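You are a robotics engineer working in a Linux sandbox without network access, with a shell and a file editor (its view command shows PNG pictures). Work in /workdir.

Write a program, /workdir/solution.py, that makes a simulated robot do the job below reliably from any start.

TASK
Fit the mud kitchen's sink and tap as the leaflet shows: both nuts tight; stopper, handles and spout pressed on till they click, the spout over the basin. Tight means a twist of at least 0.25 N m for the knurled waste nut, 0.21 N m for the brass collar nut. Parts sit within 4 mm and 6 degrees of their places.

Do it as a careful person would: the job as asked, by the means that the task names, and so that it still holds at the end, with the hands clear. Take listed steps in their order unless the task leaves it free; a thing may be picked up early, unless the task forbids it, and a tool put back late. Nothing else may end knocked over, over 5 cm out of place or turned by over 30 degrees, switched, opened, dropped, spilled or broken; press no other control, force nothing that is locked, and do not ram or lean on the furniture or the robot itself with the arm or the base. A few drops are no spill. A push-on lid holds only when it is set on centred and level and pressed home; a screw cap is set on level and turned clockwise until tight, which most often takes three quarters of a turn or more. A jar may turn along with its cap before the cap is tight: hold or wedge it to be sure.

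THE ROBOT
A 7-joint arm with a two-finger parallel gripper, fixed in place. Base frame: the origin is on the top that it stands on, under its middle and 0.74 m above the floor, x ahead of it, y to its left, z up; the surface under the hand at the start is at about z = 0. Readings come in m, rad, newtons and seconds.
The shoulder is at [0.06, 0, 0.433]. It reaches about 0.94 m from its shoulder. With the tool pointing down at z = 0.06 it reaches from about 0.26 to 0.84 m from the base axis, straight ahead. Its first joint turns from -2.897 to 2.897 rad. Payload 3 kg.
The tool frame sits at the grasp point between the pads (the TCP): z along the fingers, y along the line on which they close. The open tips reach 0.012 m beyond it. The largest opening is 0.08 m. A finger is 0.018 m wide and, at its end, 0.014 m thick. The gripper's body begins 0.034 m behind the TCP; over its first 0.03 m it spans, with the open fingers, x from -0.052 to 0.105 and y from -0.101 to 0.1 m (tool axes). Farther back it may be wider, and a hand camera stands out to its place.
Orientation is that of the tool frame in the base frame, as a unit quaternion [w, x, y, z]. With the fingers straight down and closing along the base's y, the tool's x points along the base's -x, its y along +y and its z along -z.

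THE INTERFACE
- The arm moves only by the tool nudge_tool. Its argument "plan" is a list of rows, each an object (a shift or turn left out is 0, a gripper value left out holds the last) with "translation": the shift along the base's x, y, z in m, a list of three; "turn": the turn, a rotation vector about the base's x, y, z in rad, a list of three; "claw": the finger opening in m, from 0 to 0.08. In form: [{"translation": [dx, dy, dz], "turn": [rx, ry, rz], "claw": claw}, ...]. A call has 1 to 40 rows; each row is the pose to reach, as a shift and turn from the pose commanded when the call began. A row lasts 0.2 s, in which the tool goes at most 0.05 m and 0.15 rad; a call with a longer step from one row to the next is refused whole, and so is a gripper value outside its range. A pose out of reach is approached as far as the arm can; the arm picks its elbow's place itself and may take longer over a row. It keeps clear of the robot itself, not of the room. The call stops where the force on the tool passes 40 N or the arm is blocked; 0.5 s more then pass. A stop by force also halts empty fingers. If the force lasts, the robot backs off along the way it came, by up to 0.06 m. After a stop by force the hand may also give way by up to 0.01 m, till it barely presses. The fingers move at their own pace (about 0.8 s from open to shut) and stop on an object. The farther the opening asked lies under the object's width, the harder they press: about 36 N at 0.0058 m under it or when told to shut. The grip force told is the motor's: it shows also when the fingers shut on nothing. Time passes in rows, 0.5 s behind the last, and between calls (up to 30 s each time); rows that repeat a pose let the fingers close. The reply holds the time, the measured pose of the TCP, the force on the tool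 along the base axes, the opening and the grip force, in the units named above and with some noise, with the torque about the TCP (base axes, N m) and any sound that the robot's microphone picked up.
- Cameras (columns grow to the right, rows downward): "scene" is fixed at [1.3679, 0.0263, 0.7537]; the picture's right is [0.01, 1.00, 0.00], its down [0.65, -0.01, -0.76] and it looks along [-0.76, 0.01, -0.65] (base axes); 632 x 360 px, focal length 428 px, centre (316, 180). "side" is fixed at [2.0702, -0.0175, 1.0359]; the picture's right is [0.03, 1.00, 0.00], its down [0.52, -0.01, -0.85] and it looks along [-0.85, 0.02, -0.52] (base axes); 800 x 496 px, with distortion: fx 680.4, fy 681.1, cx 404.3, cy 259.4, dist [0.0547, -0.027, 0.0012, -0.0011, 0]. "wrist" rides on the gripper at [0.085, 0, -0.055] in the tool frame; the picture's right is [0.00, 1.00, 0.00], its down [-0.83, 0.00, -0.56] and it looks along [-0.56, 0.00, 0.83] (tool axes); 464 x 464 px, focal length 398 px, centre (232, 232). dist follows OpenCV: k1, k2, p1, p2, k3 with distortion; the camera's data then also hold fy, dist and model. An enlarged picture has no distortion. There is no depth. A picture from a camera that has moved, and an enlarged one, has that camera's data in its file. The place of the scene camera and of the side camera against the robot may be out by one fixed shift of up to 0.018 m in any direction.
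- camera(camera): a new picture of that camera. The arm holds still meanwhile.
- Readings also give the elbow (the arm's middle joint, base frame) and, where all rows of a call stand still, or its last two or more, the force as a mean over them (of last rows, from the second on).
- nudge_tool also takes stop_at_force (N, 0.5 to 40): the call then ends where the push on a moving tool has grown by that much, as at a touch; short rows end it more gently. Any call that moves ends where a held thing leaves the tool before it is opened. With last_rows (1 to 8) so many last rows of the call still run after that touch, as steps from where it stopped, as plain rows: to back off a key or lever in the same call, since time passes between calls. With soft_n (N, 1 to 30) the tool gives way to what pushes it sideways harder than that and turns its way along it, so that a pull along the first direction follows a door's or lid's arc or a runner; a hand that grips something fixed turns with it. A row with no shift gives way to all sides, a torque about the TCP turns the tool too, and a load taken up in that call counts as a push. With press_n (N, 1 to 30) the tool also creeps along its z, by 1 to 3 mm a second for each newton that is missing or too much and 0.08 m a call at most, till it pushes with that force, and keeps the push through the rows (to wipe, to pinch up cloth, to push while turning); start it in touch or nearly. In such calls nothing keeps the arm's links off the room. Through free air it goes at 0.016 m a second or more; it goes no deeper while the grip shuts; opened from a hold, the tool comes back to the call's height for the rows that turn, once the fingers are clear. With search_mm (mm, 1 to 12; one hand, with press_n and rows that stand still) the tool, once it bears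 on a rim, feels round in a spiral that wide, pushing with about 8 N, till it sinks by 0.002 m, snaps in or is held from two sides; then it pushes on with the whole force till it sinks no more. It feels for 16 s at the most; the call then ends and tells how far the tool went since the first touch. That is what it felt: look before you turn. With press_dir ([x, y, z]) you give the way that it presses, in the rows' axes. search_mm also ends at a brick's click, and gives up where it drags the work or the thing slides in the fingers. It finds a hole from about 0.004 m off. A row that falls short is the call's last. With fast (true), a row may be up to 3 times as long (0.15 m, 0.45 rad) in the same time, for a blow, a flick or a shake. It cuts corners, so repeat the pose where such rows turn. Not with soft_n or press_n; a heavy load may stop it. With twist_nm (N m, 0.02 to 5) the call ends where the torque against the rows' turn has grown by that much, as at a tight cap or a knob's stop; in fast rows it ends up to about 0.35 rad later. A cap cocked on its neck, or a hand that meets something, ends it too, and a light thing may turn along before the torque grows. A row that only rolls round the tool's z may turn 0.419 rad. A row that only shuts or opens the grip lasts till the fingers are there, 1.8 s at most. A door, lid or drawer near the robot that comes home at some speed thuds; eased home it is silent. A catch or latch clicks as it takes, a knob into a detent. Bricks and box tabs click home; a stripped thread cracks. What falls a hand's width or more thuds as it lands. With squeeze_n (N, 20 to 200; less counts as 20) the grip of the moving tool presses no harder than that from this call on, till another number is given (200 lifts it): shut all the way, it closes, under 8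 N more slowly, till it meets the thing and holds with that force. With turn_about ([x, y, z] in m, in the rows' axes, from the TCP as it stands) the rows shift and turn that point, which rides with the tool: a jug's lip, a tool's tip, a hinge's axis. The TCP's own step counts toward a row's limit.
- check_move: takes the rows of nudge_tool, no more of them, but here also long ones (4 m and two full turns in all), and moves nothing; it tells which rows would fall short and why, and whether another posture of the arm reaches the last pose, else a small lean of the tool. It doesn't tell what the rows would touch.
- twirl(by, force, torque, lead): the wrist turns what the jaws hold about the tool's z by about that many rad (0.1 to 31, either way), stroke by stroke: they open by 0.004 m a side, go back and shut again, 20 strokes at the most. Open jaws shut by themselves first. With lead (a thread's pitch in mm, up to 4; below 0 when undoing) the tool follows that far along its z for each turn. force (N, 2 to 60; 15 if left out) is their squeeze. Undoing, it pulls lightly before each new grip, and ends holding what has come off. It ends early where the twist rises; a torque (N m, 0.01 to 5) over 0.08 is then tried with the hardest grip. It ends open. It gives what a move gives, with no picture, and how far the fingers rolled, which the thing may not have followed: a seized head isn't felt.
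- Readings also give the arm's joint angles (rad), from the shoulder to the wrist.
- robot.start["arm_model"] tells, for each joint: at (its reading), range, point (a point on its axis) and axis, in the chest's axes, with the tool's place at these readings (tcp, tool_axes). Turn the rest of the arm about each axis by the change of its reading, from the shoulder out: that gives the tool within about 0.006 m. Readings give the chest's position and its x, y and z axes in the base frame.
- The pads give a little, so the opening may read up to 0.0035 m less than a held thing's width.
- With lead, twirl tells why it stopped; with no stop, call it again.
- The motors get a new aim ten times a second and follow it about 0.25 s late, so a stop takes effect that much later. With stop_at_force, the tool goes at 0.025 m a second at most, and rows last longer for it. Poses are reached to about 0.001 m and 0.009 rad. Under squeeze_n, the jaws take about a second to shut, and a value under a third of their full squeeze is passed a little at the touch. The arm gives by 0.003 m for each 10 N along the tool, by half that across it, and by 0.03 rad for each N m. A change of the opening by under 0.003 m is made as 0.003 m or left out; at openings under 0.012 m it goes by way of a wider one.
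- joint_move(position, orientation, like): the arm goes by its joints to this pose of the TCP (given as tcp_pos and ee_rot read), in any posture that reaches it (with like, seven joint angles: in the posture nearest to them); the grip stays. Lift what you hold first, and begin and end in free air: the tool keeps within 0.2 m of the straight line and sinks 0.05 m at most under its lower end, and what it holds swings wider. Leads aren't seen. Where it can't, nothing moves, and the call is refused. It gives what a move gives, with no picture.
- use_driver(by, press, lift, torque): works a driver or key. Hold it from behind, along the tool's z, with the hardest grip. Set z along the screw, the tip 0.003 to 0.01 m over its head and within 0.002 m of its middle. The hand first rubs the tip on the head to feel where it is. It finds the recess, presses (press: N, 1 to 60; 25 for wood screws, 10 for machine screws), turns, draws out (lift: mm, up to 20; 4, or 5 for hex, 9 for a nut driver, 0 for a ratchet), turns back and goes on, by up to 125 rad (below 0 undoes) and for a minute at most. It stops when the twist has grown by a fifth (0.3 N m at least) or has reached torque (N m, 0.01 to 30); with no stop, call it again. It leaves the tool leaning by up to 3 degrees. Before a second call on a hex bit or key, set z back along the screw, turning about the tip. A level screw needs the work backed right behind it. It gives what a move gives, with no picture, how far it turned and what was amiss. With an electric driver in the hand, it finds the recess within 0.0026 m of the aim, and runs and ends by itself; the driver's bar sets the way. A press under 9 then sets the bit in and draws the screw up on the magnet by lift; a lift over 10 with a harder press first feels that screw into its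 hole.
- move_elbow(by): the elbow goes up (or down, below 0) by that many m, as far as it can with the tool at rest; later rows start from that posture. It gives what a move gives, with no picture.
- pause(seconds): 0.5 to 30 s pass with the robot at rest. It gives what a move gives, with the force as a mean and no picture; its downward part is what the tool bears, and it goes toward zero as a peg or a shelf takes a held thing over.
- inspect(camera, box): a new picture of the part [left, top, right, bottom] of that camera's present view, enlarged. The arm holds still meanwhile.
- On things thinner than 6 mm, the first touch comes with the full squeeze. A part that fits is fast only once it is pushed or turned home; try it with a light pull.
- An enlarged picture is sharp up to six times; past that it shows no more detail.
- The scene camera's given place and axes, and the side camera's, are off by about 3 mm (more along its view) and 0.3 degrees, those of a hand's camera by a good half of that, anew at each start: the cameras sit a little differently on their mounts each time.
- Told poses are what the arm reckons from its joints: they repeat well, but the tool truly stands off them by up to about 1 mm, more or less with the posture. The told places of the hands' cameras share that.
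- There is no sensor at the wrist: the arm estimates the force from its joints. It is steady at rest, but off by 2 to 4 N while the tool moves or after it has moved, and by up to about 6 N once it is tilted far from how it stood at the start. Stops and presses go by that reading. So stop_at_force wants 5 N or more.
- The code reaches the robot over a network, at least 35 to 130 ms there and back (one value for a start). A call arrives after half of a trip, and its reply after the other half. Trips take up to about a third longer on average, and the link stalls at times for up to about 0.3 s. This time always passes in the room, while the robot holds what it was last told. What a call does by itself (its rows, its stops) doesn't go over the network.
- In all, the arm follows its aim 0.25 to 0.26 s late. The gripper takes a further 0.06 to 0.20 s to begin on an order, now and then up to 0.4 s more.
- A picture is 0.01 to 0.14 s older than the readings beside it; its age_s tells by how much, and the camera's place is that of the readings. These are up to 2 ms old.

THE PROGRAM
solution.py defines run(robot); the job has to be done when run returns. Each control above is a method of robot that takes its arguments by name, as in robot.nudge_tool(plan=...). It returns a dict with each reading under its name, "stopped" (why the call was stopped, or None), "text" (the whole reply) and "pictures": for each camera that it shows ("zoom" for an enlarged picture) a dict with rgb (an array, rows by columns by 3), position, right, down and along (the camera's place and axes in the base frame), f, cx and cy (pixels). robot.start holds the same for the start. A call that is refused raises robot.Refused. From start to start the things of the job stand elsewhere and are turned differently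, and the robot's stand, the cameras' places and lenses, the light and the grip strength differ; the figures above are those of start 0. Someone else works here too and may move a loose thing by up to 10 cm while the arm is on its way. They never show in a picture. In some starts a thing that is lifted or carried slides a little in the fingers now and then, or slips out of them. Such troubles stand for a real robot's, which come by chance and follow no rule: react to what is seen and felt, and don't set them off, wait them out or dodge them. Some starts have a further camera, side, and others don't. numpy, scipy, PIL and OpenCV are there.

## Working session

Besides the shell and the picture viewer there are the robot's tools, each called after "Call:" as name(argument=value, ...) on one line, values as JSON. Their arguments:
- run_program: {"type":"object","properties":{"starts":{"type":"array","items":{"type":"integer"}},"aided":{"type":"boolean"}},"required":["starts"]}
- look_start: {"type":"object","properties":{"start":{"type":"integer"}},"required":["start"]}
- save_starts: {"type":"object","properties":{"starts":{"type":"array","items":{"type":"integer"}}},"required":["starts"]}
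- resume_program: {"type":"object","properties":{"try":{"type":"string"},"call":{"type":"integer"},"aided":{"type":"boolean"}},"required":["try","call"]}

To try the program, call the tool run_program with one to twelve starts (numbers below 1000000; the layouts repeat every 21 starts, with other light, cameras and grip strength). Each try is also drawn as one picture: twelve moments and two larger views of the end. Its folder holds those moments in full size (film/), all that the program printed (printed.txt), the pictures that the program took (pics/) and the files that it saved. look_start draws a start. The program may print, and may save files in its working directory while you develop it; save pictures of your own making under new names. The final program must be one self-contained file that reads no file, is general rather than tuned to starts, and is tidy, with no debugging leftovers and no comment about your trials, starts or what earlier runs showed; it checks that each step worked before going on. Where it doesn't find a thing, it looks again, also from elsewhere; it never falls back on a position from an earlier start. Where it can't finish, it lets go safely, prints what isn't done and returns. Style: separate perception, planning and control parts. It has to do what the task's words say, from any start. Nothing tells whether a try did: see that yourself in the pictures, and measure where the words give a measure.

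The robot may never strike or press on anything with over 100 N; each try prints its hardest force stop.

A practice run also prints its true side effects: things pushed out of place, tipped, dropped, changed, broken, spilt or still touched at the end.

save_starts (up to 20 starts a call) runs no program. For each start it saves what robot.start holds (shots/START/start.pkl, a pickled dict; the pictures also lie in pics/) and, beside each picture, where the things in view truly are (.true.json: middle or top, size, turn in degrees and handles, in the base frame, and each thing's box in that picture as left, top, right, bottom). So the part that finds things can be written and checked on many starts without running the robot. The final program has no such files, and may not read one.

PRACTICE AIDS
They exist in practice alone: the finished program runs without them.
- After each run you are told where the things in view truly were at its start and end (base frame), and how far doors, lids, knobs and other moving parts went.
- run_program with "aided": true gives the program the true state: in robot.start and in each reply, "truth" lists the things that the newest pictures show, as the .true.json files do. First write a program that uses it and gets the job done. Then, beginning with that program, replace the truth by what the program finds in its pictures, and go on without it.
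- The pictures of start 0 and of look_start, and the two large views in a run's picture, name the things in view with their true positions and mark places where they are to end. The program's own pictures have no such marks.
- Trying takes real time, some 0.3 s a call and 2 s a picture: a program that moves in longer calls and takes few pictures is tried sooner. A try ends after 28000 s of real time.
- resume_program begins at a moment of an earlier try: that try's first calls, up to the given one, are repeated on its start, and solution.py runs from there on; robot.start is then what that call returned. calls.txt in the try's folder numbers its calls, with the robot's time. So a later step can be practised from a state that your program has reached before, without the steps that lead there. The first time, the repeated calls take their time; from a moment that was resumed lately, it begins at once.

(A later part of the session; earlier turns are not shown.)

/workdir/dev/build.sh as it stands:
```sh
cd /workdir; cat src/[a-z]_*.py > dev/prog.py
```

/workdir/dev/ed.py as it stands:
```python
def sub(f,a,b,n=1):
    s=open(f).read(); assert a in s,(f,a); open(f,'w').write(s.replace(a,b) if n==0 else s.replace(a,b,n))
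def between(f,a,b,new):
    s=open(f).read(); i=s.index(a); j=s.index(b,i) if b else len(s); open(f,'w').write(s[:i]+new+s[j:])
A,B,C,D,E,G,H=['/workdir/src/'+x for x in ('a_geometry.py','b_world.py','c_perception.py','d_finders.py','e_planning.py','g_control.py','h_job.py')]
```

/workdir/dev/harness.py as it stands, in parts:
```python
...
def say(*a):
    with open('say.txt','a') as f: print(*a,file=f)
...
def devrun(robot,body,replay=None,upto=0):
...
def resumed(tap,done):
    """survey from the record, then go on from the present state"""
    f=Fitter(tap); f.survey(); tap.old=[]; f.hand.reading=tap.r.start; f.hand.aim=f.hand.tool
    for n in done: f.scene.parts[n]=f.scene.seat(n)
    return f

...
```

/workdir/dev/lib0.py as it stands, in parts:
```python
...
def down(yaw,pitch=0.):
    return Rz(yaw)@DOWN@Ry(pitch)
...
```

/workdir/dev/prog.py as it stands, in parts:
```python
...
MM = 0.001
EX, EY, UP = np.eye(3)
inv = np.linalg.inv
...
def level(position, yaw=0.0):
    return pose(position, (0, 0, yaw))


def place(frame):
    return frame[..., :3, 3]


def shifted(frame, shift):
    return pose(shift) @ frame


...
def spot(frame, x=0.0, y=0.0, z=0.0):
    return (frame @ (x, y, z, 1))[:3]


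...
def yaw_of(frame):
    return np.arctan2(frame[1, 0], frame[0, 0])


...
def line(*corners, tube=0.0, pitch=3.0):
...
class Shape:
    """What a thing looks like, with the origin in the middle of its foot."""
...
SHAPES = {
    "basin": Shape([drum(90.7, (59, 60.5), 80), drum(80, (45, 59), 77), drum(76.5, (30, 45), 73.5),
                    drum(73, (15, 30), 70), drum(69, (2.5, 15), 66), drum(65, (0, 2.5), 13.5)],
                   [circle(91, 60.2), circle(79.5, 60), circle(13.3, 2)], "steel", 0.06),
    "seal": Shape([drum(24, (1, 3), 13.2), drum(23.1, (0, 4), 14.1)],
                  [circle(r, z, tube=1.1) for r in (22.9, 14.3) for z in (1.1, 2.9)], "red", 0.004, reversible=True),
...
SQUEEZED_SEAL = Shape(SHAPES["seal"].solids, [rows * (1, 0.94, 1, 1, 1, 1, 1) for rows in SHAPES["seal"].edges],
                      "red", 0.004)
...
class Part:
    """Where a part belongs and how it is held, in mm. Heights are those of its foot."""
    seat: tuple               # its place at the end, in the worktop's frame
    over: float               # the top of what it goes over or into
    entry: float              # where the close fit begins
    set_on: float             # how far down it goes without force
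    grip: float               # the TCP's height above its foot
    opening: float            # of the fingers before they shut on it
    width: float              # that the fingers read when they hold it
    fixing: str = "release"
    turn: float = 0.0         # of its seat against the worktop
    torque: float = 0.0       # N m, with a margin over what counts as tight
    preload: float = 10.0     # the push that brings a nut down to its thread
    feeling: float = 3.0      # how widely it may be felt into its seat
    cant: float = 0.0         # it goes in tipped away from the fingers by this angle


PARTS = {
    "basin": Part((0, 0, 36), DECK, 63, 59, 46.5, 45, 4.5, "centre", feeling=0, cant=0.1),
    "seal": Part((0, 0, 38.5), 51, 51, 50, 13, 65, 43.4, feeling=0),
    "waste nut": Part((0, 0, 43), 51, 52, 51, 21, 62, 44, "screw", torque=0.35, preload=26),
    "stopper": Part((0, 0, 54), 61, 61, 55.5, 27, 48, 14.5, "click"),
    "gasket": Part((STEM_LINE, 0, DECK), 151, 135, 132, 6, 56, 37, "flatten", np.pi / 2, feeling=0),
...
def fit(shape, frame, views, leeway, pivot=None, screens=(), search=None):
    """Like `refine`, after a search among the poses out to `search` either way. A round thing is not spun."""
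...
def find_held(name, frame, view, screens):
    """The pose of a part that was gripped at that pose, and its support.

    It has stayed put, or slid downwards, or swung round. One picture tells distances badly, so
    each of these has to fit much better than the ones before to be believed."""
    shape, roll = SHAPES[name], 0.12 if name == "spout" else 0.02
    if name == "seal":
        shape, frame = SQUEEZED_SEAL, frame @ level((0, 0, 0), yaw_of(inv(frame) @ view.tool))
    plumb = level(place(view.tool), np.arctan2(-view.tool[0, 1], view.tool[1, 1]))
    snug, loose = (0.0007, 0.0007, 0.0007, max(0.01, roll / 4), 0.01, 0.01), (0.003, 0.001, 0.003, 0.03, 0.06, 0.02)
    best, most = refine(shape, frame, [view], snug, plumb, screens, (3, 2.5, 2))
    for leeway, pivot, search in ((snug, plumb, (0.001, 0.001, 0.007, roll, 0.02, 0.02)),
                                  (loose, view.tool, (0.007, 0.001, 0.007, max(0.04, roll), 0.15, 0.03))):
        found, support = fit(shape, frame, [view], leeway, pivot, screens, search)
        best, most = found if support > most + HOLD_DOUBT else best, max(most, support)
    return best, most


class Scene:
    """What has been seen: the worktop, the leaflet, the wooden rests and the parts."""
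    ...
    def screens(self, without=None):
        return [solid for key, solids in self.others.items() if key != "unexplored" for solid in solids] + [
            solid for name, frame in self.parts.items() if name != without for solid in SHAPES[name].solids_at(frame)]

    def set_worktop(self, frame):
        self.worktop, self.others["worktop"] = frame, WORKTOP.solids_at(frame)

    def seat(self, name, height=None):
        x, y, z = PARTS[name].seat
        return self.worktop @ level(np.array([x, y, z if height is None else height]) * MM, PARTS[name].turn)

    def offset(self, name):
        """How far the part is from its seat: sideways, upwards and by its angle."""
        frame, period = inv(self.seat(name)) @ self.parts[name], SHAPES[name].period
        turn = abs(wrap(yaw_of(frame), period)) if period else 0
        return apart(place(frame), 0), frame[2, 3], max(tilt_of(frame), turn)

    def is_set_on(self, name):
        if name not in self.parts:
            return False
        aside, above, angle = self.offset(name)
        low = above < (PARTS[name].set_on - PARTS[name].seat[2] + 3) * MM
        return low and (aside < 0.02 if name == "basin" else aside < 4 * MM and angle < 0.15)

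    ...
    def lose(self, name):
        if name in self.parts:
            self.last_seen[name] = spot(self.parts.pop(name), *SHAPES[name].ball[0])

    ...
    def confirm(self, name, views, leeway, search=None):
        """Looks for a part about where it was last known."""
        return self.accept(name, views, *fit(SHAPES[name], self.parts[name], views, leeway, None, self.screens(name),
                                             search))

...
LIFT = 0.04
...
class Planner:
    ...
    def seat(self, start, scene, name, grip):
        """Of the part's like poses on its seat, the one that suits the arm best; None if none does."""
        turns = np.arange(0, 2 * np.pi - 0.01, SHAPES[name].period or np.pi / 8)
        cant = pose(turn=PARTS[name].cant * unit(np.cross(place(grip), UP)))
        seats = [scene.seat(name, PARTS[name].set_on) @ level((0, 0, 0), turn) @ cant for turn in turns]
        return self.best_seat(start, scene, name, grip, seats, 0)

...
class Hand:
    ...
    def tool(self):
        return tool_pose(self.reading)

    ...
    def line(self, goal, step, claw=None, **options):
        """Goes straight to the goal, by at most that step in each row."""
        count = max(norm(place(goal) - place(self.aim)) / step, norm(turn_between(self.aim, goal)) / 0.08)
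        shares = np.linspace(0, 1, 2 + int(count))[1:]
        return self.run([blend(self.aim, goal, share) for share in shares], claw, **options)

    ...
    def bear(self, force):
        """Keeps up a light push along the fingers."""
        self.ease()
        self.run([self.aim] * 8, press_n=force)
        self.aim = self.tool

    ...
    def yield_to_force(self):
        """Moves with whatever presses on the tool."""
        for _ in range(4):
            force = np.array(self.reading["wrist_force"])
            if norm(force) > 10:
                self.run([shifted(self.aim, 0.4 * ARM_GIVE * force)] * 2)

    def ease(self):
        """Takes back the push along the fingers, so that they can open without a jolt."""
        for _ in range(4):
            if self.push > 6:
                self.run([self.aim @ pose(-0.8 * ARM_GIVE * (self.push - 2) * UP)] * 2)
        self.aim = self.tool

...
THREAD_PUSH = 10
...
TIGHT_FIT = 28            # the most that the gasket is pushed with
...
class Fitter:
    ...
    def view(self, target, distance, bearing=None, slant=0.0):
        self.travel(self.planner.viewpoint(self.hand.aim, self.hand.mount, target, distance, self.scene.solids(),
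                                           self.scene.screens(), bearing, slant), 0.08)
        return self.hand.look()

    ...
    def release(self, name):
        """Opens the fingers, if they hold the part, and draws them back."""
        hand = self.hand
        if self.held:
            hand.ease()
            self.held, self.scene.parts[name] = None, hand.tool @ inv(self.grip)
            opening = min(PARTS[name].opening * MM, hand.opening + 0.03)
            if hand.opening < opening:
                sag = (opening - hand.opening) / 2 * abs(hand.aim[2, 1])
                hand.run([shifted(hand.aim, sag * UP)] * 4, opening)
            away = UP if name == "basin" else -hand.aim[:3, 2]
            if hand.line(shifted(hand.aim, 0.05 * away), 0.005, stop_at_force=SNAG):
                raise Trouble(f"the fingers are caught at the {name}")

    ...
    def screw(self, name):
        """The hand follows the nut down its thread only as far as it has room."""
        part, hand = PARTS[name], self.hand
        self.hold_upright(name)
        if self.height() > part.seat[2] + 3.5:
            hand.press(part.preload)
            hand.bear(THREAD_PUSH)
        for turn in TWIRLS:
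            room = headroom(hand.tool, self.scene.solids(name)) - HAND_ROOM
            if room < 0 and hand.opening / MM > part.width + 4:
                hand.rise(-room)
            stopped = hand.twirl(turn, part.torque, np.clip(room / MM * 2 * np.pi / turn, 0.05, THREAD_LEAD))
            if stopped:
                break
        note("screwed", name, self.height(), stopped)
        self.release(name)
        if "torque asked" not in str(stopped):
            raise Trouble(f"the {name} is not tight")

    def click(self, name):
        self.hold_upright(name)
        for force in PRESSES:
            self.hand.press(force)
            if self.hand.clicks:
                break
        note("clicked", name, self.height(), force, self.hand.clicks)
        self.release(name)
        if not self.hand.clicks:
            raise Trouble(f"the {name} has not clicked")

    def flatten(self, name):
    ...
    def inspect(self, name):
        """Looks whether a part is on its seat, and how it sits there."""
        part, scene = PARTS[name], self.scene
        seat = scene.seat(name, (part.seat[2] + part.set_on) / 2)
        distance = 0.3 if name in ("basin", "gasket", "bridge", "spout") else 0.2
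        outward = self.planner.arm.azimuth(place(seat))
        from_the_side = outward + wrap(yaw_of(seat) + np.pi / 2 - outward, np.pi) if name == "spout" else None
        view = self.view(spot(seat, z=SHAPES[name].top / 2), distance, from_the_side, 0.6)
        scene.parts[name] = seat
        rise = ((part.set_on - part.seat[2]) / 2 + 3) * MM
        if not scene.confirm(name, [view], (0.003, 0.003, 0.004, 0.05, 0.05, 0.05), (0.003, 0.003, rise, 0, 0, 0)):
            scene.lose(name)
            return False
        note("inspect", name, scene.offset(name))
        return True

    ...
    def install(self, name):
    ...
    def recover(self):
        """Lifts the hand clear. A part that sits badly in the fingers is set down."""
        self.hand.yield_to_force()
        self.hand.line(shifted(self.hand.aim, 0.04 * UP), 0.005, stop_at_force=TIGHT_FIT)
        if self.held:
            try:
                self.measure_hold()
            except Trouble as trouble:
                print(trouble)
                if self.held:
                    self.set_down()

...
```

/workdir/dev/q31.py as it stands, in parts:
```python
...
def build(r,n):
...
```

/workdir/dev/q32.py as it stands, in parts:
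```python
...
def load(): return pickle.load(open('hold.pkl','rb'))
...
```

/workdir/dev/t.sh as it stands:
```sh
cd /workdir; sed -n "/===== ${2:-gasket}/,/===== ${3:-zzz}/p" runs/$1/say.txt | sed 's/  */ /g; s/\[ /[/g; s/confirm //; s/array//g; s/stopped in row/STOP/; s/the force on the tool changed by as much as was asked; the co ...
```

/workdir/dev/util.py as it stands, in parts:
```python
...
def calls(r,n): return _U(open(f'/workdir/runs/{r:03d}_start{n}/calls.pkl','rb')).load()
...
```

```bash
cd /workdir/dev && cat > s8.py <<'E'
from util import *
import prog
data=pickle.load(open('/tmp/seal.pkl','rb'))
def sq(a,b): return Shape(SHAPES["seal"].solids, [rows * (a, b, 1, 1, 1, 1, 1) for rows in SHAPES["seal"].edges],"red", 0.004)
S1=sq(1,0.94); S2=sq(1.02,0.94)
E=[]
for kind,r,n,c,v,W,t,grip,f0 in data:
    if kind!='hand': continue
    sc=Scene(); sc.set_worktop(W); sc.parts['basin']=sc.seat('basin')
    frame=v.tool@inv(grip); o=[]
    plumb = level(place(v.tool), np.arctan2(-v.tool[0, 1], v.tool[1, 1]))
    res=[find_held('seal',frame,v,sc.screens('seal'))]
    fr=frame @ level((0, 0, 0), yaw_of(inv(frame) @ v.tool))
    res.append(fit(S1,fr,[v],(0.003,0.0007,0.0005,0.02,0.03,0),plumb,sc.screens('seal'),(0.007,0.001,0.001,0.02,0.05,0)))
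    res.append(fit(S1,fr,[v],(0.003,0.0007,0.0002,0.02,0.02,0),plumb,sc.screens('seal'),(0.007,0.001,0,0.02,0.03,0)))
    es=[]
    for f,s in res:
        e=(spot(f,z=.002)-t['centre'])@plumb[:3,:3]*1e3; d=(place(f)-place(frame))@plumb[:3,:3]*1e3; es.append(e)
        o.append('sup %.2f d %s e %s'%(s,d.round(1),e.round(1)))
    E.append(es)
    e0=(spot(frame,z=.002)-t['centre'])@plumb[:3,:3]*1e3
    if max(np.abs(e).max() for e in es)>1.9 or abs(e0[0])>1.9: print(r,n,c,'unmoved e',e0.round(1),'|',' | '.join(o))
E=np.array(E); print(E.mean(0),E.std(0))
E
python s8.py
```

```text
55 10 129 unmoved e [-0.  -0.4  0.3] | sup 0.84 d [ 1.4  0.5 -1. ] e [ 1.5  0.1 -0.7] | sup 0.83 d [ 2.1  0.5 -1.5] e [ 2.1  0.1 -1.2] | sup 0.79 d [ 0.2  0.8 -0. ] e [0.3 0.4 0.2]
55 11 70 unmoved e [ 1.3  0.2 -0.5] | sup 0.86 d [ 0.1 -0.2  0.2] e [ 1.4  0.  -0.3] | sup 0.86 d [ 1.9 -0.3 -1.3] e [ 3.1 -0.1 -1.8] | sup 0.79 d [ 0.4 -0.2 -0. ] e [ 1.6  0.  -0.5]
55 11 74 unmoved e [ 0.7  0.5 -0.2] | sup 0.87 d [ 0.2 -0.2  0. ] e [ 0.8  0.3 -0.2] | sup 0.88 d [ 1.8 -0.2 -1.3] e [ 2.4  0.3 -1.5] | sup 0.83 d [ 0.3 -0.2 -0. ] e [ 0.9  0.4 -0.2]
55 14 123 unmoved e [ 0.2 -0.  -0.1] | sup 0.88 d [ 0.3 -0.1  0. ] e [ 0.5 -0.1 -0.1] | sup 0.87 d [ 2.5 -0.4 -1.8] e [ 2.7 -0.4 -1.9] | sup 0.77 d [ 0.3 -0.1 -0. ] e [ 0.5 -0.1 -0.1]
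55 3 74 unmoved e [ 2.9  0.2 -1. ] | sup 0.80 d [-0.2  0.  -0.4] e [ 2.8  0.2 -1.4] | sup 0.81 d [-1.6  0.   0.3] e [ 1.3  0.2 -0.7] | sup 0.81 d [-1.2 -0.   0. ] e [ 1.7  0.1 -1. ]
55 3 78 unmoved e [ 3.7 -0.1 -0.1] | sup 0.88 d [ 0.2  0.2 -0.5] e [ 3.9  0.  -0.6] | sup 0.87 d [-1.2  0.2 -0.1] e [ 2.5  0.  -0.2] | sup 0.87 d [-1.3  0.2  0.1] e [ 2.3  0.  -0. ]
55 4 96 unmoved e [-0.3  0.3 -1. ] | sup 0.70 d [-0.1 -0.2  0. ] e [-0.4  0.1 -1. ] | sup 0.69 d [ 1.7 -0.7 -1.4] e [ 1.4 -0.4 -2.4] | sup 0.63 d [-0.1 -0.1  0. ] e [-0.4  0.2 -1. ]
55 4 100 unmoved e [ 0.3  0.1 -0.7] | sup 0.88 d [ 0.1 -0.2 -0.1] e [ 0.4 -0.1 -0.8] | sup 0.83 d [ 2.2 -0.6 -1.8] e [ 2.5 -0.5 -2.5] | sup 0.72 d [ 0.  -0.2 -0. ] e [ 0.3 -0.1 -0.7]
55 7 73 unmoved e [ 0.3  0.2 -0.9] | sup 0.85 d [ 0.2 -0.  -0. ] e [ 0.5  0.2 -0.9] | sup 0.84 d [ 2.4 -0.  -1.8] e [ 2.6  0.2 -2.7] | sup 0.77 d [ 0.2 -0.  -0. ] e [ 0.5  0.2 -0.9]
55 9 76 unmoved e [ 1.2 -0.1 -0.5] | sup 0.76 d [-0.   0.2  0.2] e [ 1.1  0.1 -0.3] | sup 0.79 d [ 1.7  0.5 -1.1] e [ 2.9  0.3 -1.7] | sup 0.76 d [0.3 0.2 0. ] e [ 1.4  0.1 -0.5]
57 1 75 unmoved e [ 2.1 -0.3 -0.9] | sup 0.75 d [-0.2 -0.   0.2] e [ 1.9 -0.3 -0.7] | sup 0.75 d [ 1.3  0.2 -0.8] e [ 3.3 -0.1 -1.7] | sup 0.71 d [ 0. -0.  0.] e [ 2.1 -0.3 -0.9]
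57 1 79 unmoved e [ 1.7  0.5 -0.7] | sup 0.85 d [ 0.1  0.4 -0. ] e [ 1.8  0.8 -0.7] | sup 0.85 d [ 0.2  0.4 -0.1] e [ 1.9  0.8 -0.8] | sup 0.85 d [ 0.1  0.4 -0. ] e [ 1.8  0.8 -0.7]
57 11 120 unmoved e [ 4.6 -0.2 -0.9] | sup 0.77 d [-6.3  0.5  2.3] e [-1.7  0.3  1.4] | sup 0.77 d [-4.2  0.5  0.5] e [ 0.4  0.3 -0.4] | sup 0.74 d [-3.6  0.4  0.1] e [ 0.9  0.2 -0.8]
57 11 124 unmoved e [ 4.1 -0.2 -0.6] | sup 0.81 d [-1.7  1.  -1.6] e [ 2.4  0.7 -2.2] | sup 0.81 d [-5.5  0.4  1.5] e [-1.3  0.2  0.9] | sup 0.73 d [-3.8  0.6  0.1] e [ 0.3  0.4 -0.5]
57 15 78 unmoved e [ 1.8  0.1 -1.1] | sup 0.89 d [ 0.1 -0.1  0.1] e [ 1.9 -0.  -1. ] | sup 0.89 d [ 0.3 -0.1 -0. ] e [ 2.1 -0.1 -1.1] | sup 0.89 d [ 0.2 -0.1 -0. ] e [ 2.1 -0.1 -1.1]
57 17 72 unmoved e [ 1.7 -0.9 -1. ] | sup 0.86 d [0.2 0.1 0. ] e [ 1.8 -0.8 -1. ] | sup 0.84 d [ 0.3  0.1 -0.1] e [ 2.  -0.8 -1.1] | sup 0.84 d [ 0.2  0.1 -0. ] e [ 1.9 -0.8 -1. ]
57 18 74 unmoved e [2.3 0.1 1.1] | sup 0.80 d [-1.8  0.1 -1.1] e [0.6 0.2 0. ] | sup 0.81 d [-3.9  0.3  0.7] e [-1.6  0.4  1.8] | sup 0.81 d [-3.2  0.3  0.1] e [-0.8  0.4  1.2]
57 19 75 unmoved e [-0.5  0.9 -0.3] | sup 0.76 d [0.4 0.2 0.2] e [-0.1  1.1 -0.1] | sup 0.76 d [ 2.8  0.7 -1.6] e [ 2.3  1.6 -1.9] | sup 0.68 d [ 0.7  0.2 -0. ] e [ 0.2  1.1 -0.3]
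57 19 80 unmoved e [-0.2  1.  -0.2] | sup 0.87 d [ 0.4 -0.1  0.2] e [ 0.2  0.9 -0. ] | sup 0.82 d [ 3.2  0.2 -1.9] e [ 3.   1.2 -2.1] | sup 0.73 d [ 0.7 -0.  -0. ] e [ 0.5  1.  -0.2]
57 4 77 unmoved e [-0.9  0.3 -0.5] | sup 0.76 d [ 0.  -0.2 -0.1] e [-0.9  0.1 -0.6] | sup 0.73 d [ 2.1 -0.7 -1.7] e [ 1.1 -0.5 -2.2] | sup 0.70 d [-0.  -0.7 -0. ] e [-0.9 -0.4 -0.5]
57 4 81 unmoved e [-0.4 -0.5 -0.5] | sup 0.85 d [ 0.2 -0.3 -0.3] e [-0.2 -0.7 -0.8] | sup 0.84 d [ 1.9 -0.5 -1.6] e [ 1.5 -1.  -2.1] | sup 0.80 d [-0.1 -0.3 -0. ] e [-0.5 -0.8 -0.5]
57 7 73 unmoved e [ 1.7  0.3 -0.6] | sup 0.84 d [ 0.7 -0.3 -1.6] e [ 2.4  0.  -2.2] | sup 0.84 d [-0.3 -0.2 -0.7] e [ 1.3  0.1 -1.3] | sup 0.83 d [-1.2 -0.2  0. ] e [ 0.4  0.1 -0.6]
57 7 77 unmoved e [ 2.3  0.2 -0.5] | sup 0.87 d [-1.4 -0.1  0.2] e [ 0.9  0.1 -0.4] | sup 0.87 d [-1.1 -0.1 -0.2] e [ 1.2  0.1 -0.7] | sup 0.87 d [-1.3 -0.1  0. ] e [ 1.   0.1 -0.5]
60 23 122 unmoved e [-2.3  0.5  0.2] | sup 0.78 d [0.6 0.4 1.6] e [-1.6  0.8  1.8] | sup 0.76 d [2.3 0.5 0.4] e [-0.   1.   0.6] | sup 0.74 d [2.7 0.5 0. ] e [0.4 1.  0.2]
60 27 75 unmoved e [ 1.5 -0.3 -0.8] | sup 0.81 d [-0.1 -0.   0.3] e [ 1.4 -0.3 -0.5] | sup 0.81 d [ 1.5  0.2 -1. ] e [ 3.  -0.  -1.8] | sup 0.78 d [ 0.3 -0.   0. ] e [ 1.7 -0.3 -0.8]
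60 30 97 unmoved e [ 5.7 -0.7 -0.2] | sup 0.78 d [-0.9 -0.3 -2.3] e [ 4.9 -1.  -2.5] | sup 0.79 d [-6.7 -0.1  1. ] e [-0.9 -0.9  0.8] | sup 0.77 d [-5.6 -0.5 -0. ] e [ 0.1 -1.1 -0.2]
60 30 101 unmoved e [ 5.1 -0.2  0.1] | sup 0.79 d [-7.9 -0.2  1.7] e [-2.7 -0.4  1.8] | sup 0.85 d [-6.1 -0.2  0.2] e [-1.  -0.3  0.3] | sup 0.83 d [-6.  -0.1  0. ] e [-0.8 -0.3  0.2]
60 32 69 unmoved e [ 2.  -1.  -0.6] | sup 0.80 d [-1.2  0.4  0.3] e [ 0.8 -0.6 -0.3] | sup 0.76 d [-2.4  0.1  1.3] e [-0.4 -1.   0.7] | sup 0.71 d [-0.9  0.4  0. ] e [ 1.1 -0.7 -0.6]
60 32 73 unmoved e [ 2.3 -0.9 -1.2] | sup 0.84 d [-0.1 -0.1 -0.1] e [ 2.2 -1.  -1.3] | sup 0.77 d [-2.7  0.   1.5] e [-0.4 -0.9  0.3] | sup 0.73 d [-1.   0.2  0.1] e [ 1.3 -0.7 -1.1]
[[ 0.63  0.02 -0.48]
 [ 0.75 -0.03 -0.61]
 [ 0.68  0.01 -0.56]] [[1.17 0.56 0.73]
 [1.29 0.58 1.01]
 [0.77 0.54 0.43]]
```

```bash
cd /workdir/dev && cat > /tmp/ed5.py <<'E'
from ed import *
sub(B,'''    cant: float = 0.0         # it goes in tipped away from the fingers by this angle
''','''    cant: float = 0.0         # it goes in tipped away from the fingers by this angle
    askew: float = 0.0        # the angle at which it may hang until the next part takes it down
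''')
sub(B,'13, 65, 43.4, feeling=0),','13, 65, 43.4, feeling=0, askew=0.25),')
sub(D,'''aside < 4 * MM and angle < 0.15)''','''aside < 4 * MM and angle < 0.15 + part.askew)''')
sub(D,'''        aside, above, angle = self.offset(name)
        low = above < (PARTS[name].set_on - PARTS[name].seat[2] + 3) * MM
''','''        part, (aside, above, angle) = PARTS[name], self.offset(name)
        low = above < (part.set_on - part.seat[2] + 3) * MM
''')
sub(D,'''    shape, roll = SHAPES[name], 0.12 if name == "spout" else 0.02
    if name == "seal":
        shape, frame = SQUEEZED_SEAL, frame @ level((0, 0, 0), yaw_of(inv(frame) @ view.tool))
    plumb = level(place(view.tool), np.arctan2(-view.tool[0, 1], view.tool[1, 1]))
''','''    shape, roll = SHAPES[name], 0.12 if name == "spout" else 0.02
    plumb = level(place(view.tool), np.arctan2(-view.tool[0, 1], view.tool[1, 1]))
    if name == "seal":        # it is held by the very tips, so that it cannot slide down and stay
        return fit(SQUEEZED_SEAL, frame @ level((0, 0, 0), yaw_of(inv(frame) @ view.tool)), [view],
                   (0.003, 0.0007, 0.0002, 0.02, 0.02, 0), plumb, screens, (0.007, 0.001, 0, 0.02, 0.03, 0))
''')
sub(H,'''        rise = ((part.set_on - part.seat[2]) / 2 + 3) * MM
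        if not scene.confirm(name, [view], (0.003, 0.003, 0.004, 0.05, 0.05, 0.05), (0.003, 0.003, rise, 0, 0, 0)):
''','''        rise, tilt = ((part.set_on - part.seat[2]) / 2 + 3) * MM, max(0.05, 0.8 * part.askew)
        if not scene.confirm(name, [view], (0.003, 0.003, 0.004, tilt, tilt, 0.05),
                             (0.003, 0.003, rise, part.askew, part.askew, 0)):
''')
sub(H,'''            hand.bear(THREAD_PUSH)
''','''            hand.ease()
''')
sub(H,'''        if "torque asked" not in str(stopped):
''','''        if "torque asked" not in str(stopped):
            self.scene.lose(name)
''')
sub(H,'''        if not self.hand.clicks:
            raise''','''        if not self.hand.clicks:
            self.scene.lose(name)
            raise''')
sub(H,'''        """Lifts the hand clear. A part that sits badly in the fingers is set down."""
        self.hand.yield_to_force()
        self.hand.line(shifted(self.hand.aim, 0.04 * UP), 0.005, stop_at_force=TIGHT_FIT)
''','''        """Lifts the hand clear, letting go of what is fast. A part that sits badly in the fingers is set down."""
        name, hand = self.held, self.hand
        hand.yield_to_force()
        stopped = hand.line(shifted(hand.aim, LIFT * UP), 0.005, stop_at_force=TIGHT_FIT)
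        if name and "force" in str(stopped):
            self.release(name)
            self.scene.lose(name)
''')
E
PYTHONPATH=. python /tmp/ed5.py; cat > e13.py <<'E'
def body(tap):
    f=resumed(tap,list(PARTS)[:K]); say('=====',list(PARTS)[K]); f.install(list(PARTS)[K])
def run(robot): devrun(robot,body,REC,60)
E
cat > mk13.sh <<'E'
cd /workdir; sh dev/build.sh; (cat dev/prog.py dev/harness.py; echo "K=$2; REC='/workdir/runs/$1/calls.pkl'"; cat dev/e13.py) > solution.py
E
sh mk13.sh 060_start21 2
```

```text
(no output)
```

Call:
resume_program(try="060_start21", call=88, aided=true)

```text
start 21: the program ran to its end; ended at 368 s after 36 calls; force stops 1, the hardest at 40 N; side effects: none; picture: runs/061_start21/film.png
truly, at the start (base frame, m): small steel basin middle [0.781, -0.14, 0.031], turned 110.0 degrees; red waste seal middle [0.585, -0.215, 0.018], turned 102.0 degrees; black tap gasket middle [0.225, 0.234, 0.023], turned 144.0 degrees; chrome tap bridge middle [0.345, 0.259, 0.01], turned 130.0 degrees; knurled waste nut middle [0.656, -0.338, 0.009], turned 125.0 degrees; black sink stopper middle [0.641, -0.425, 0.015], turned 119.0 degrees; brass collar nut middle [0.462, 0.253, 0.007], turned 104.0 degrees; red tap handle middle [0.438, 0.324, 0.013], turned 130.0 degrees; blue tap handle middle [0.285, 0.379, 0.013], turned 152.0 degrees; swan neck spout middle [0.149, 0.23, 0.069], turned 54.0 degrees; leaflet middle [0.343, -0.255, 0.133], turned 146.0 degrees; ribbed seal rest middle [0.585, -0.215, 0.008], turned 102.0 degrees
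truly, at the end (base frame, m): small steel basin middle [0.555, 0.059, 0.067], turned 154.0 degrees; red waste seal middle [0.554, 0.059, 0.041], turned 126.0 degrees; black tap gasket middle [0.225, 0.234, 0.023], turned 144.0 degrees; chrome tap bridge middle [0.345, 0.259, 0.01], turned 130.0 degrees; knurled waste nut middle [0.554, 0.059, 0.052], turned 128.0 degrees; black sink stopper middle [0.641, -0.425, 0.015], turned 119.0 degrees; brass collar nut middle [0.462, 0.253, 0.007], turned 104.0 degrees; red tap handle middle [0.438, 0.324, 0.013], turned 130.0 degrees; blue tap handle middle [0.285, 0.379, 0.013], turned 152.0 degrees; swan neck spout middle [0.149, 0.23, 0.069], turned 54.0 degrees; ribbed seal rest middle [0.585, -0.215, 0.008], turned 102.0 degrees; leaflet middle [0.343, -0.255, 0.133], turned 146.0 degrees
```

```bash
cd /workdir && sh dev/t.sh 061_start21 waste | tail -32
```

```text
* 36 waste nut sup 0.88 col 0.91 [656.3 -338.6 0. ] d [1.1 0.6 0. ] r [0. 0. 0.]
 37 3 t204 [656.6 -338.7 61. ] F [-0.8, 0.6, -1.2] w 0.0621 
 38 8 {'saf': 10} t207 [656.5 -338.7 20.8] F [0.6, 0.0, -0.4] w 0.0621 
* 40 waste nut sup 0.87 col 0.94 [655.9 -338.2 0. ] d [-0.3 0.4 0. ] r [0. 0. 0.]
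 41 4 t210 [656.6 -339. 21.4] F [0.6, 0.1, -0.3] w 0.0451 
 42 6 t212 [656. -338.6 61.7] F [0.5, -0.7, -1.8] w 0.0451 
* 44 waste nut sup 0.90 col 0.95 [655.7 -337.8 40.2] d [0.5 0.1 0.2] r [0.003 0.002 -0. ]
 45 25 t220 [556.1 58.3 151.2] F [0.6, -0.3, -0.1] w 0.0451 
 46 5 t221 [555.8 58.1 86.9] F [1.3, 0.6, -1.0] w 0.0451 
* 48 waste nut sup 0.84 col 0.96 [555.7 58.7 66. ] d [0. -0.1 0. ] r [-0.002 -0.001 0. ]
 49 1 {'saf': 7} t224 [555.9 57.2 84. ] F [0.6, -0.5, -0.8] w 0.0451 
 50 1 {'saf': 7} t225 [556. 58.2 80.7] F [1.2, 0.8, -0.6] w 0.0451 
 51 1 {'saf': 7} t226 [554.8 58. 77.5] F [1.5, -0.2, -0.8] w 0.0451 
 52 1 {'saf': 7} t226 [555.1 58. 74.6] F [1.0, 0.2, -1.0] w 0.0451 
 53 5 {'saf': 7} t228 [555. 58.1 71.9] F [-0.1, -0.4, 0.1] w 0.0451  STOP 4: 
* 53 set on waste nut 50.695 [-0.379 0.256 -0.305]
 54 20 {'saf': 25.902265207559086} t233 [555.7 58.3 66.6] F [-7.6, 1.9, 21.4] w 0.0451 
 55 2 t234 [555.7 58.2 66.5] F [-1.0, 2.8, 10.0] w 0.0451 
 56 2 t235 [555.7 58.2 66.6] F [-1.7, 3.0, 5.8] w 0.0451 
 57 twirl 0 {'by': 3, 'force': 15, 'torque': 0.35, 'lead': 0.05} t243 [554.6 59.1 63.9] F [0.1, 0.9, -0.1] w 0.0682  fingers rolled: 3.002 s
 58 1 t244 [554.1 59.2 67.9] F [0.3, 0.4, -0.8] w 0.0682 
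 59 twirl 0 {'by': 10, 'force': 15, 'torque': 0.35, 'lead': 0.05} t287 [555.6 59.2 67. ] F [1.6, 0.1, -0.3] w 0.0682  fingers rolled: 10.001
 60 1 t288 [555.6 59.2 67. ] F [1.6, 0.1, -0.4] w 0.0682 
 61 twirl 0 {'by': 10, 'force': 15, 'torque': 0.35, 'lead': 0.05} t360 [555.1 58.9 65.8] F [1.3, -0.9, -0.3] w 0.0675  fingers rolled: 7.906
* 61 screwed waste nut 44.605 the twist at the wrist rose to the torque asked for
 62 11 {'saf': 15} t362 [555.4 58.9 116. ] F [1.4, -0.6, -0.8] w 0.0675 
 63 3 t364 [571.4 53.8 144. ] F [1.9, 0.0, -1.6] w 0.0675 
 64 1 t365 [583.7 59.1 167.9] F [0.3, -0.8, -2.3] w 0.0801 
 65 joint 0 t367 [583.8 59.4 168.3] F [0.2, 0.4, -2.8] w 0.0801 
* 67 waste nut sup 0.89 col 0.97 [556. 59. 43.4] d [0.8 -0.2 -3.6] r [-0.011 0.007 0. ]
* 67 inspect waste nut [0.001 0. 0.013]
real time 175
```

```bash
cd /workdir; ls; ls src dev; wc -l src/*.py; cat src/g_control.py
```

```text
dev
m_scene0.png
m_scene1.png
pics
runs
shots
solution.py
src
start0
tools_show.py
v.png
v0.png
dev:
W0.npy
W6.npy
build.sh
c6.npy
dbg.py
e1.py
e10.py
e11.py
e12.py
e13.py
e2.py
e3.py
e4.py
e5.py
e6.py
e7.py
e8.py
e9.py
ed.py
ev.sh
gasket.pkl
harness.py
hold.pkl
kin1.py
last.sh
lib0.py
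lib1.py
m1.py
m10.py
m11.py
m2.py
m3.py
m4.py
m5.py
m6.py
m7.py
m8.py
m9.py
mk.sh
mk13.sh
mk6.sh
mont.py
mount0.npy
mount6.npy
n1.py
n10.py
n11.py
n2.py
n3.py
n4.py
n5.py
n6.py
n7.py
n8.py
n9.py
notes.pkl
ov.py
p1.py
p2.py
p3.py
p4.py
p5.py
p6.py
p7.py
plan_all.py
prog.py
q1.py
q10.py
q11.py
q12.py
q13.py
q14.py
q15.py
q16.py
q17.py
q18.py
q19.py
q2.py
q20.py
q21.py
q22.py
q23.py
q24.py
q25.py
q26.py
q27.py
q28.py
q29.py
q3.py
q30.py
q31.py
q32.py
q33.py
q34.py
q35.py
q36.py
q37.py
q38.py
q39.py
q4.py
q5.py
q6.py
q7.py
q8.py
q9.py
r1.py
r2.py
rp.py
s.sh
s1.py
s2.py
s3.py
s4.py
s5.py
s6.py
s7.py
s8.py
say.txt
scenes.pkl
seal.pkl
stray_43_12.pkl
sum.sh
t.sh
util.py
vis0.py

src:
a_geometry.py
b_world.py
c_perception.py
d_finders.py
e_planning.py
g_control.py
h_job.py
   250 src/a_geometry.py
   173 src/b_world.py
   242 src/c_perception.py
   352 src/d_finders.py
   460 src/e_planning.py
   176 src/g_control.py
   476 src/h_job.py
  2129 total


# ======================================================================================
# Control
# ======================================================================================

ARM_GIVE = 0.3 * MM       # along the tool, for each newton
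CREEP = 0.7 * MM          # a step so short that a rigid contact gives no jolt
PRESS_STROKE = 6 * MM
DOWNWARDS = [0, 0, -1]


class Hand:
    """The robot's controls, in poses. `aim` is the pose that was last commanded."""

    def __init__(self, robot):
        self.robot = robot
        self.reading = robot.start
        self.aim = self.tool
        picture = robot.start["pictures"]["wrist"]
        axes = Rotation.from_matrix(np.c_[picture["right"], picture["down"], picture["along"]])
        self.mount = inv(self.tool) @ pose(picture["position"], axes.as_rotvec())
        self.clicks = 0

    @property
    def tool(self):
        return tool_pose(self.reading)

    @property
    def joints(self):
        return np.array(self.reading["joint angles"])

    @property
    def opening(self):
        return self.reading["gripper_width"]

    @property
    def push(self):
        """The force that the tool bears on with, along the fingers."""
        return -self.tool[:3, 2] @ self.reading["wrist_force"]

    def call(self, control, **arguments):
        try:
            self.reading = getattr(self.robot, control)(**arguments)
        except self.robot.Refused as refusal:
            raise Trouble(f"{control} was refused: {refusal}") from None
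        self.clicks += any(sound in str(self.reading.get("heard", "")) for sound in ("snap", "click"))
        return self.reading["stopped"]

    def look(self):
        self.call("pause", seconds=0.5)
        return View(self.robot.camera(camera="wrist")["pictures"]["wrist"], self.tool, self.opening, self.mount)

    def rows(self, tools, claw=None):
        grip = {} if claw is None else {"claw": float(claw)}
        return [{"translation": (place(tool) - place(self.aim)).tolist(),
                 "turn": turn_between(self.aim, tool).tolist(), **grip} for tool in tools]

    def run(self, tools, claw=None, **options):
        """Runs through the poses, one row each. Returns why it was stopped, if it was."""
        tools = list(tools)
        while tools:
            count = 1
            while count < min(40, len(tools)) and norm(turn_between(self.aim, tools[count])) < 2.6:
                count += 1
            stopped = self.call("nudge_tool", plan=self.rows(tools[:count], claw), **options)
            self.aim, tools = tools[count - 1], tools[count:]
            if stopped or "out of reach" in self.reading["text"]:
                self.aim = self.tool
                return stopped or "out of reach"
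        return None

    def line(self, goal, step, claw=None, **options):
        """Goes straight to the goal, by at most that step in each row."""
        count = max(norm(place(goal) - place(self.aim)) / step, norm(turn_between(self.aim, goal)) / 0.08)
        shares = np.linspace(0, 1, 2 + int(count))[1:]
        return self.run([blend(self.aim, goal, share) for share in shares], claw, **options)

    def glide(self, goal, step=0.015, claw=None):
        """A straight move through air that is known to be free."""
        stopped = self.line(goal, step, claw)
        if stopped:
            raise Trouble(f"a move was stopped: {stopped}")

    def follow(self, tools, gaps, claw=None):
        """Follows a planned route, the more slowly the nearer it passes things."""
        steps = np.clip(0.008 + 0.45 * gaps, 0.01, 0.04)
        rows, last = [], self.aim
        for tool, ahead, step in zip(tools, tools[1:], steps):
            if norm(place(ahead) - place(last)) > step or norm(turn_between(last, ahead)) > 3.2 * step:
                rows.append(tool)
                last = tool
        stopped = self.run(rows + list(tools[-1:]), claw)
        if stopped:
            raise Trouble(f"a move was stopped: {stopped}")

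    def swing(self, goal, joints):
        """Goes by the joints to the goal, into the given posture. Returns False if the robot declines."""
        x, y, z, w = Rotation.from_matrix(goal[:3, :3]).as_quat().tolist()
        try:
            stopped = self.call("joint_move", position=place(goal).tolist(), orientation=[w, x, y, z],
                                like=joints.tolist())
        except Trouble:
            return False
        self.aim = self.tool if stopped else goal
        if stopped:
            raise Trouble(f"a move was stopped: {stopped}")
        return True

    def lower(self, goal, step, force):
        """Goes down step by step until the tool is at the goal, taking out the arm's sideways
        error on the way. Returns False if it meets that force first."""
        for _ in range(40):
            way = place(goal) - place(self.tool)
            if way[2] > -0.7 * MM:
                return True
            change = np.r_[0.6 * way[:2], max(way[2], -step), 0.6 * turn_between(self.tool, goal)]
            if self.line(moved(self.aim, pose(place(self.aim)), change), 0.004, stop_at_force=force):
                return False
            if self.push > force + 2:
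                return False
        return False

    def sink(self, depth, force, step=0.004):
        """Goes straight down by the depth, or until the force grows by that much."""
        return self.line(shifted(self.aim, -depth * UP), step, stop_at_force=force)

    def rise(self, height):
        self.glide(shifted(self.aim, height * UP), 0.008)

    def fingers(self, opening):
        if abs(opening - self.opening) > MM or opening == 0:
            self.run([self.aim] * 4, opening)

    def press(self, force):
        """Creeps on along the fingers until it meets that force, and lets up again."""
        self.line(self.aim @ pose((ARM_GIVE * force + PRESS_STROKE) * UP), CREEP,
                  stop_at_force=max(5.0, float(force - self.push)))

    def bear(self, force):
        """Keeps up a light push along the fingers."""
        self.ease()
        self.run([self.aim] * 8, press_n=force)
        self.aim = self.tool

    def wriggle(self):
        """Keeps the push but stirs the tool, so that a part slips past an edge that it has caught on."""
        middle = shifted(self.aim, ARM_GIVE / 2 * np.multiply(self.reading["wrist_force"], (1, 1, 0)))
        stirs = [(*1.5 * MM * heading(angle), 0, 0, 0.03 * np.sin(1.5 * angle))
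                 for angle in np.linspace(0, 4 * np.pi, 24)]
        self.run([moved(middle, pose(place(middle)), stir) for stir in stirs] + [middle])

    def feel_in(self, force, width):
        """Bears down on a rim and feels round, within that many mm, for the place where the part sinks."""
        self.run([self.aim] * 4, press_n=force, search_mm=width, press_dir=DOWNWARDS)
        self.aim = self.tool

    def yield_to_force(self):
        """Moves with whatever presses on the tool."""
        for _ in range(4):
            force = np.array(self.reading["wrist_force"])
            if norm(force) > 10:
                self.run([shifted(self.aim, 0.4 * ARM_GIVE * force)] * 2)

    def ease(self):
        """Takes back the push along the fingers, so that they can open without a jolt."""
        for _ in range(4):
            if self.push > 6:
                self.run([self.aim @ pose(-0.8 * ARM_GIVE * (self.push - 2) * UP)] * 2)
        self.aim = self.tool

    def twirl(self, turn, torque, lead):
        """Turns a nut down its thread. Returns why it was stopped, if it was."""
        stopped = self.call("twirl", by=turn, force=15, torque=torque, lead=float(lead))
        self.aim = self.tool
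        return stopped
```

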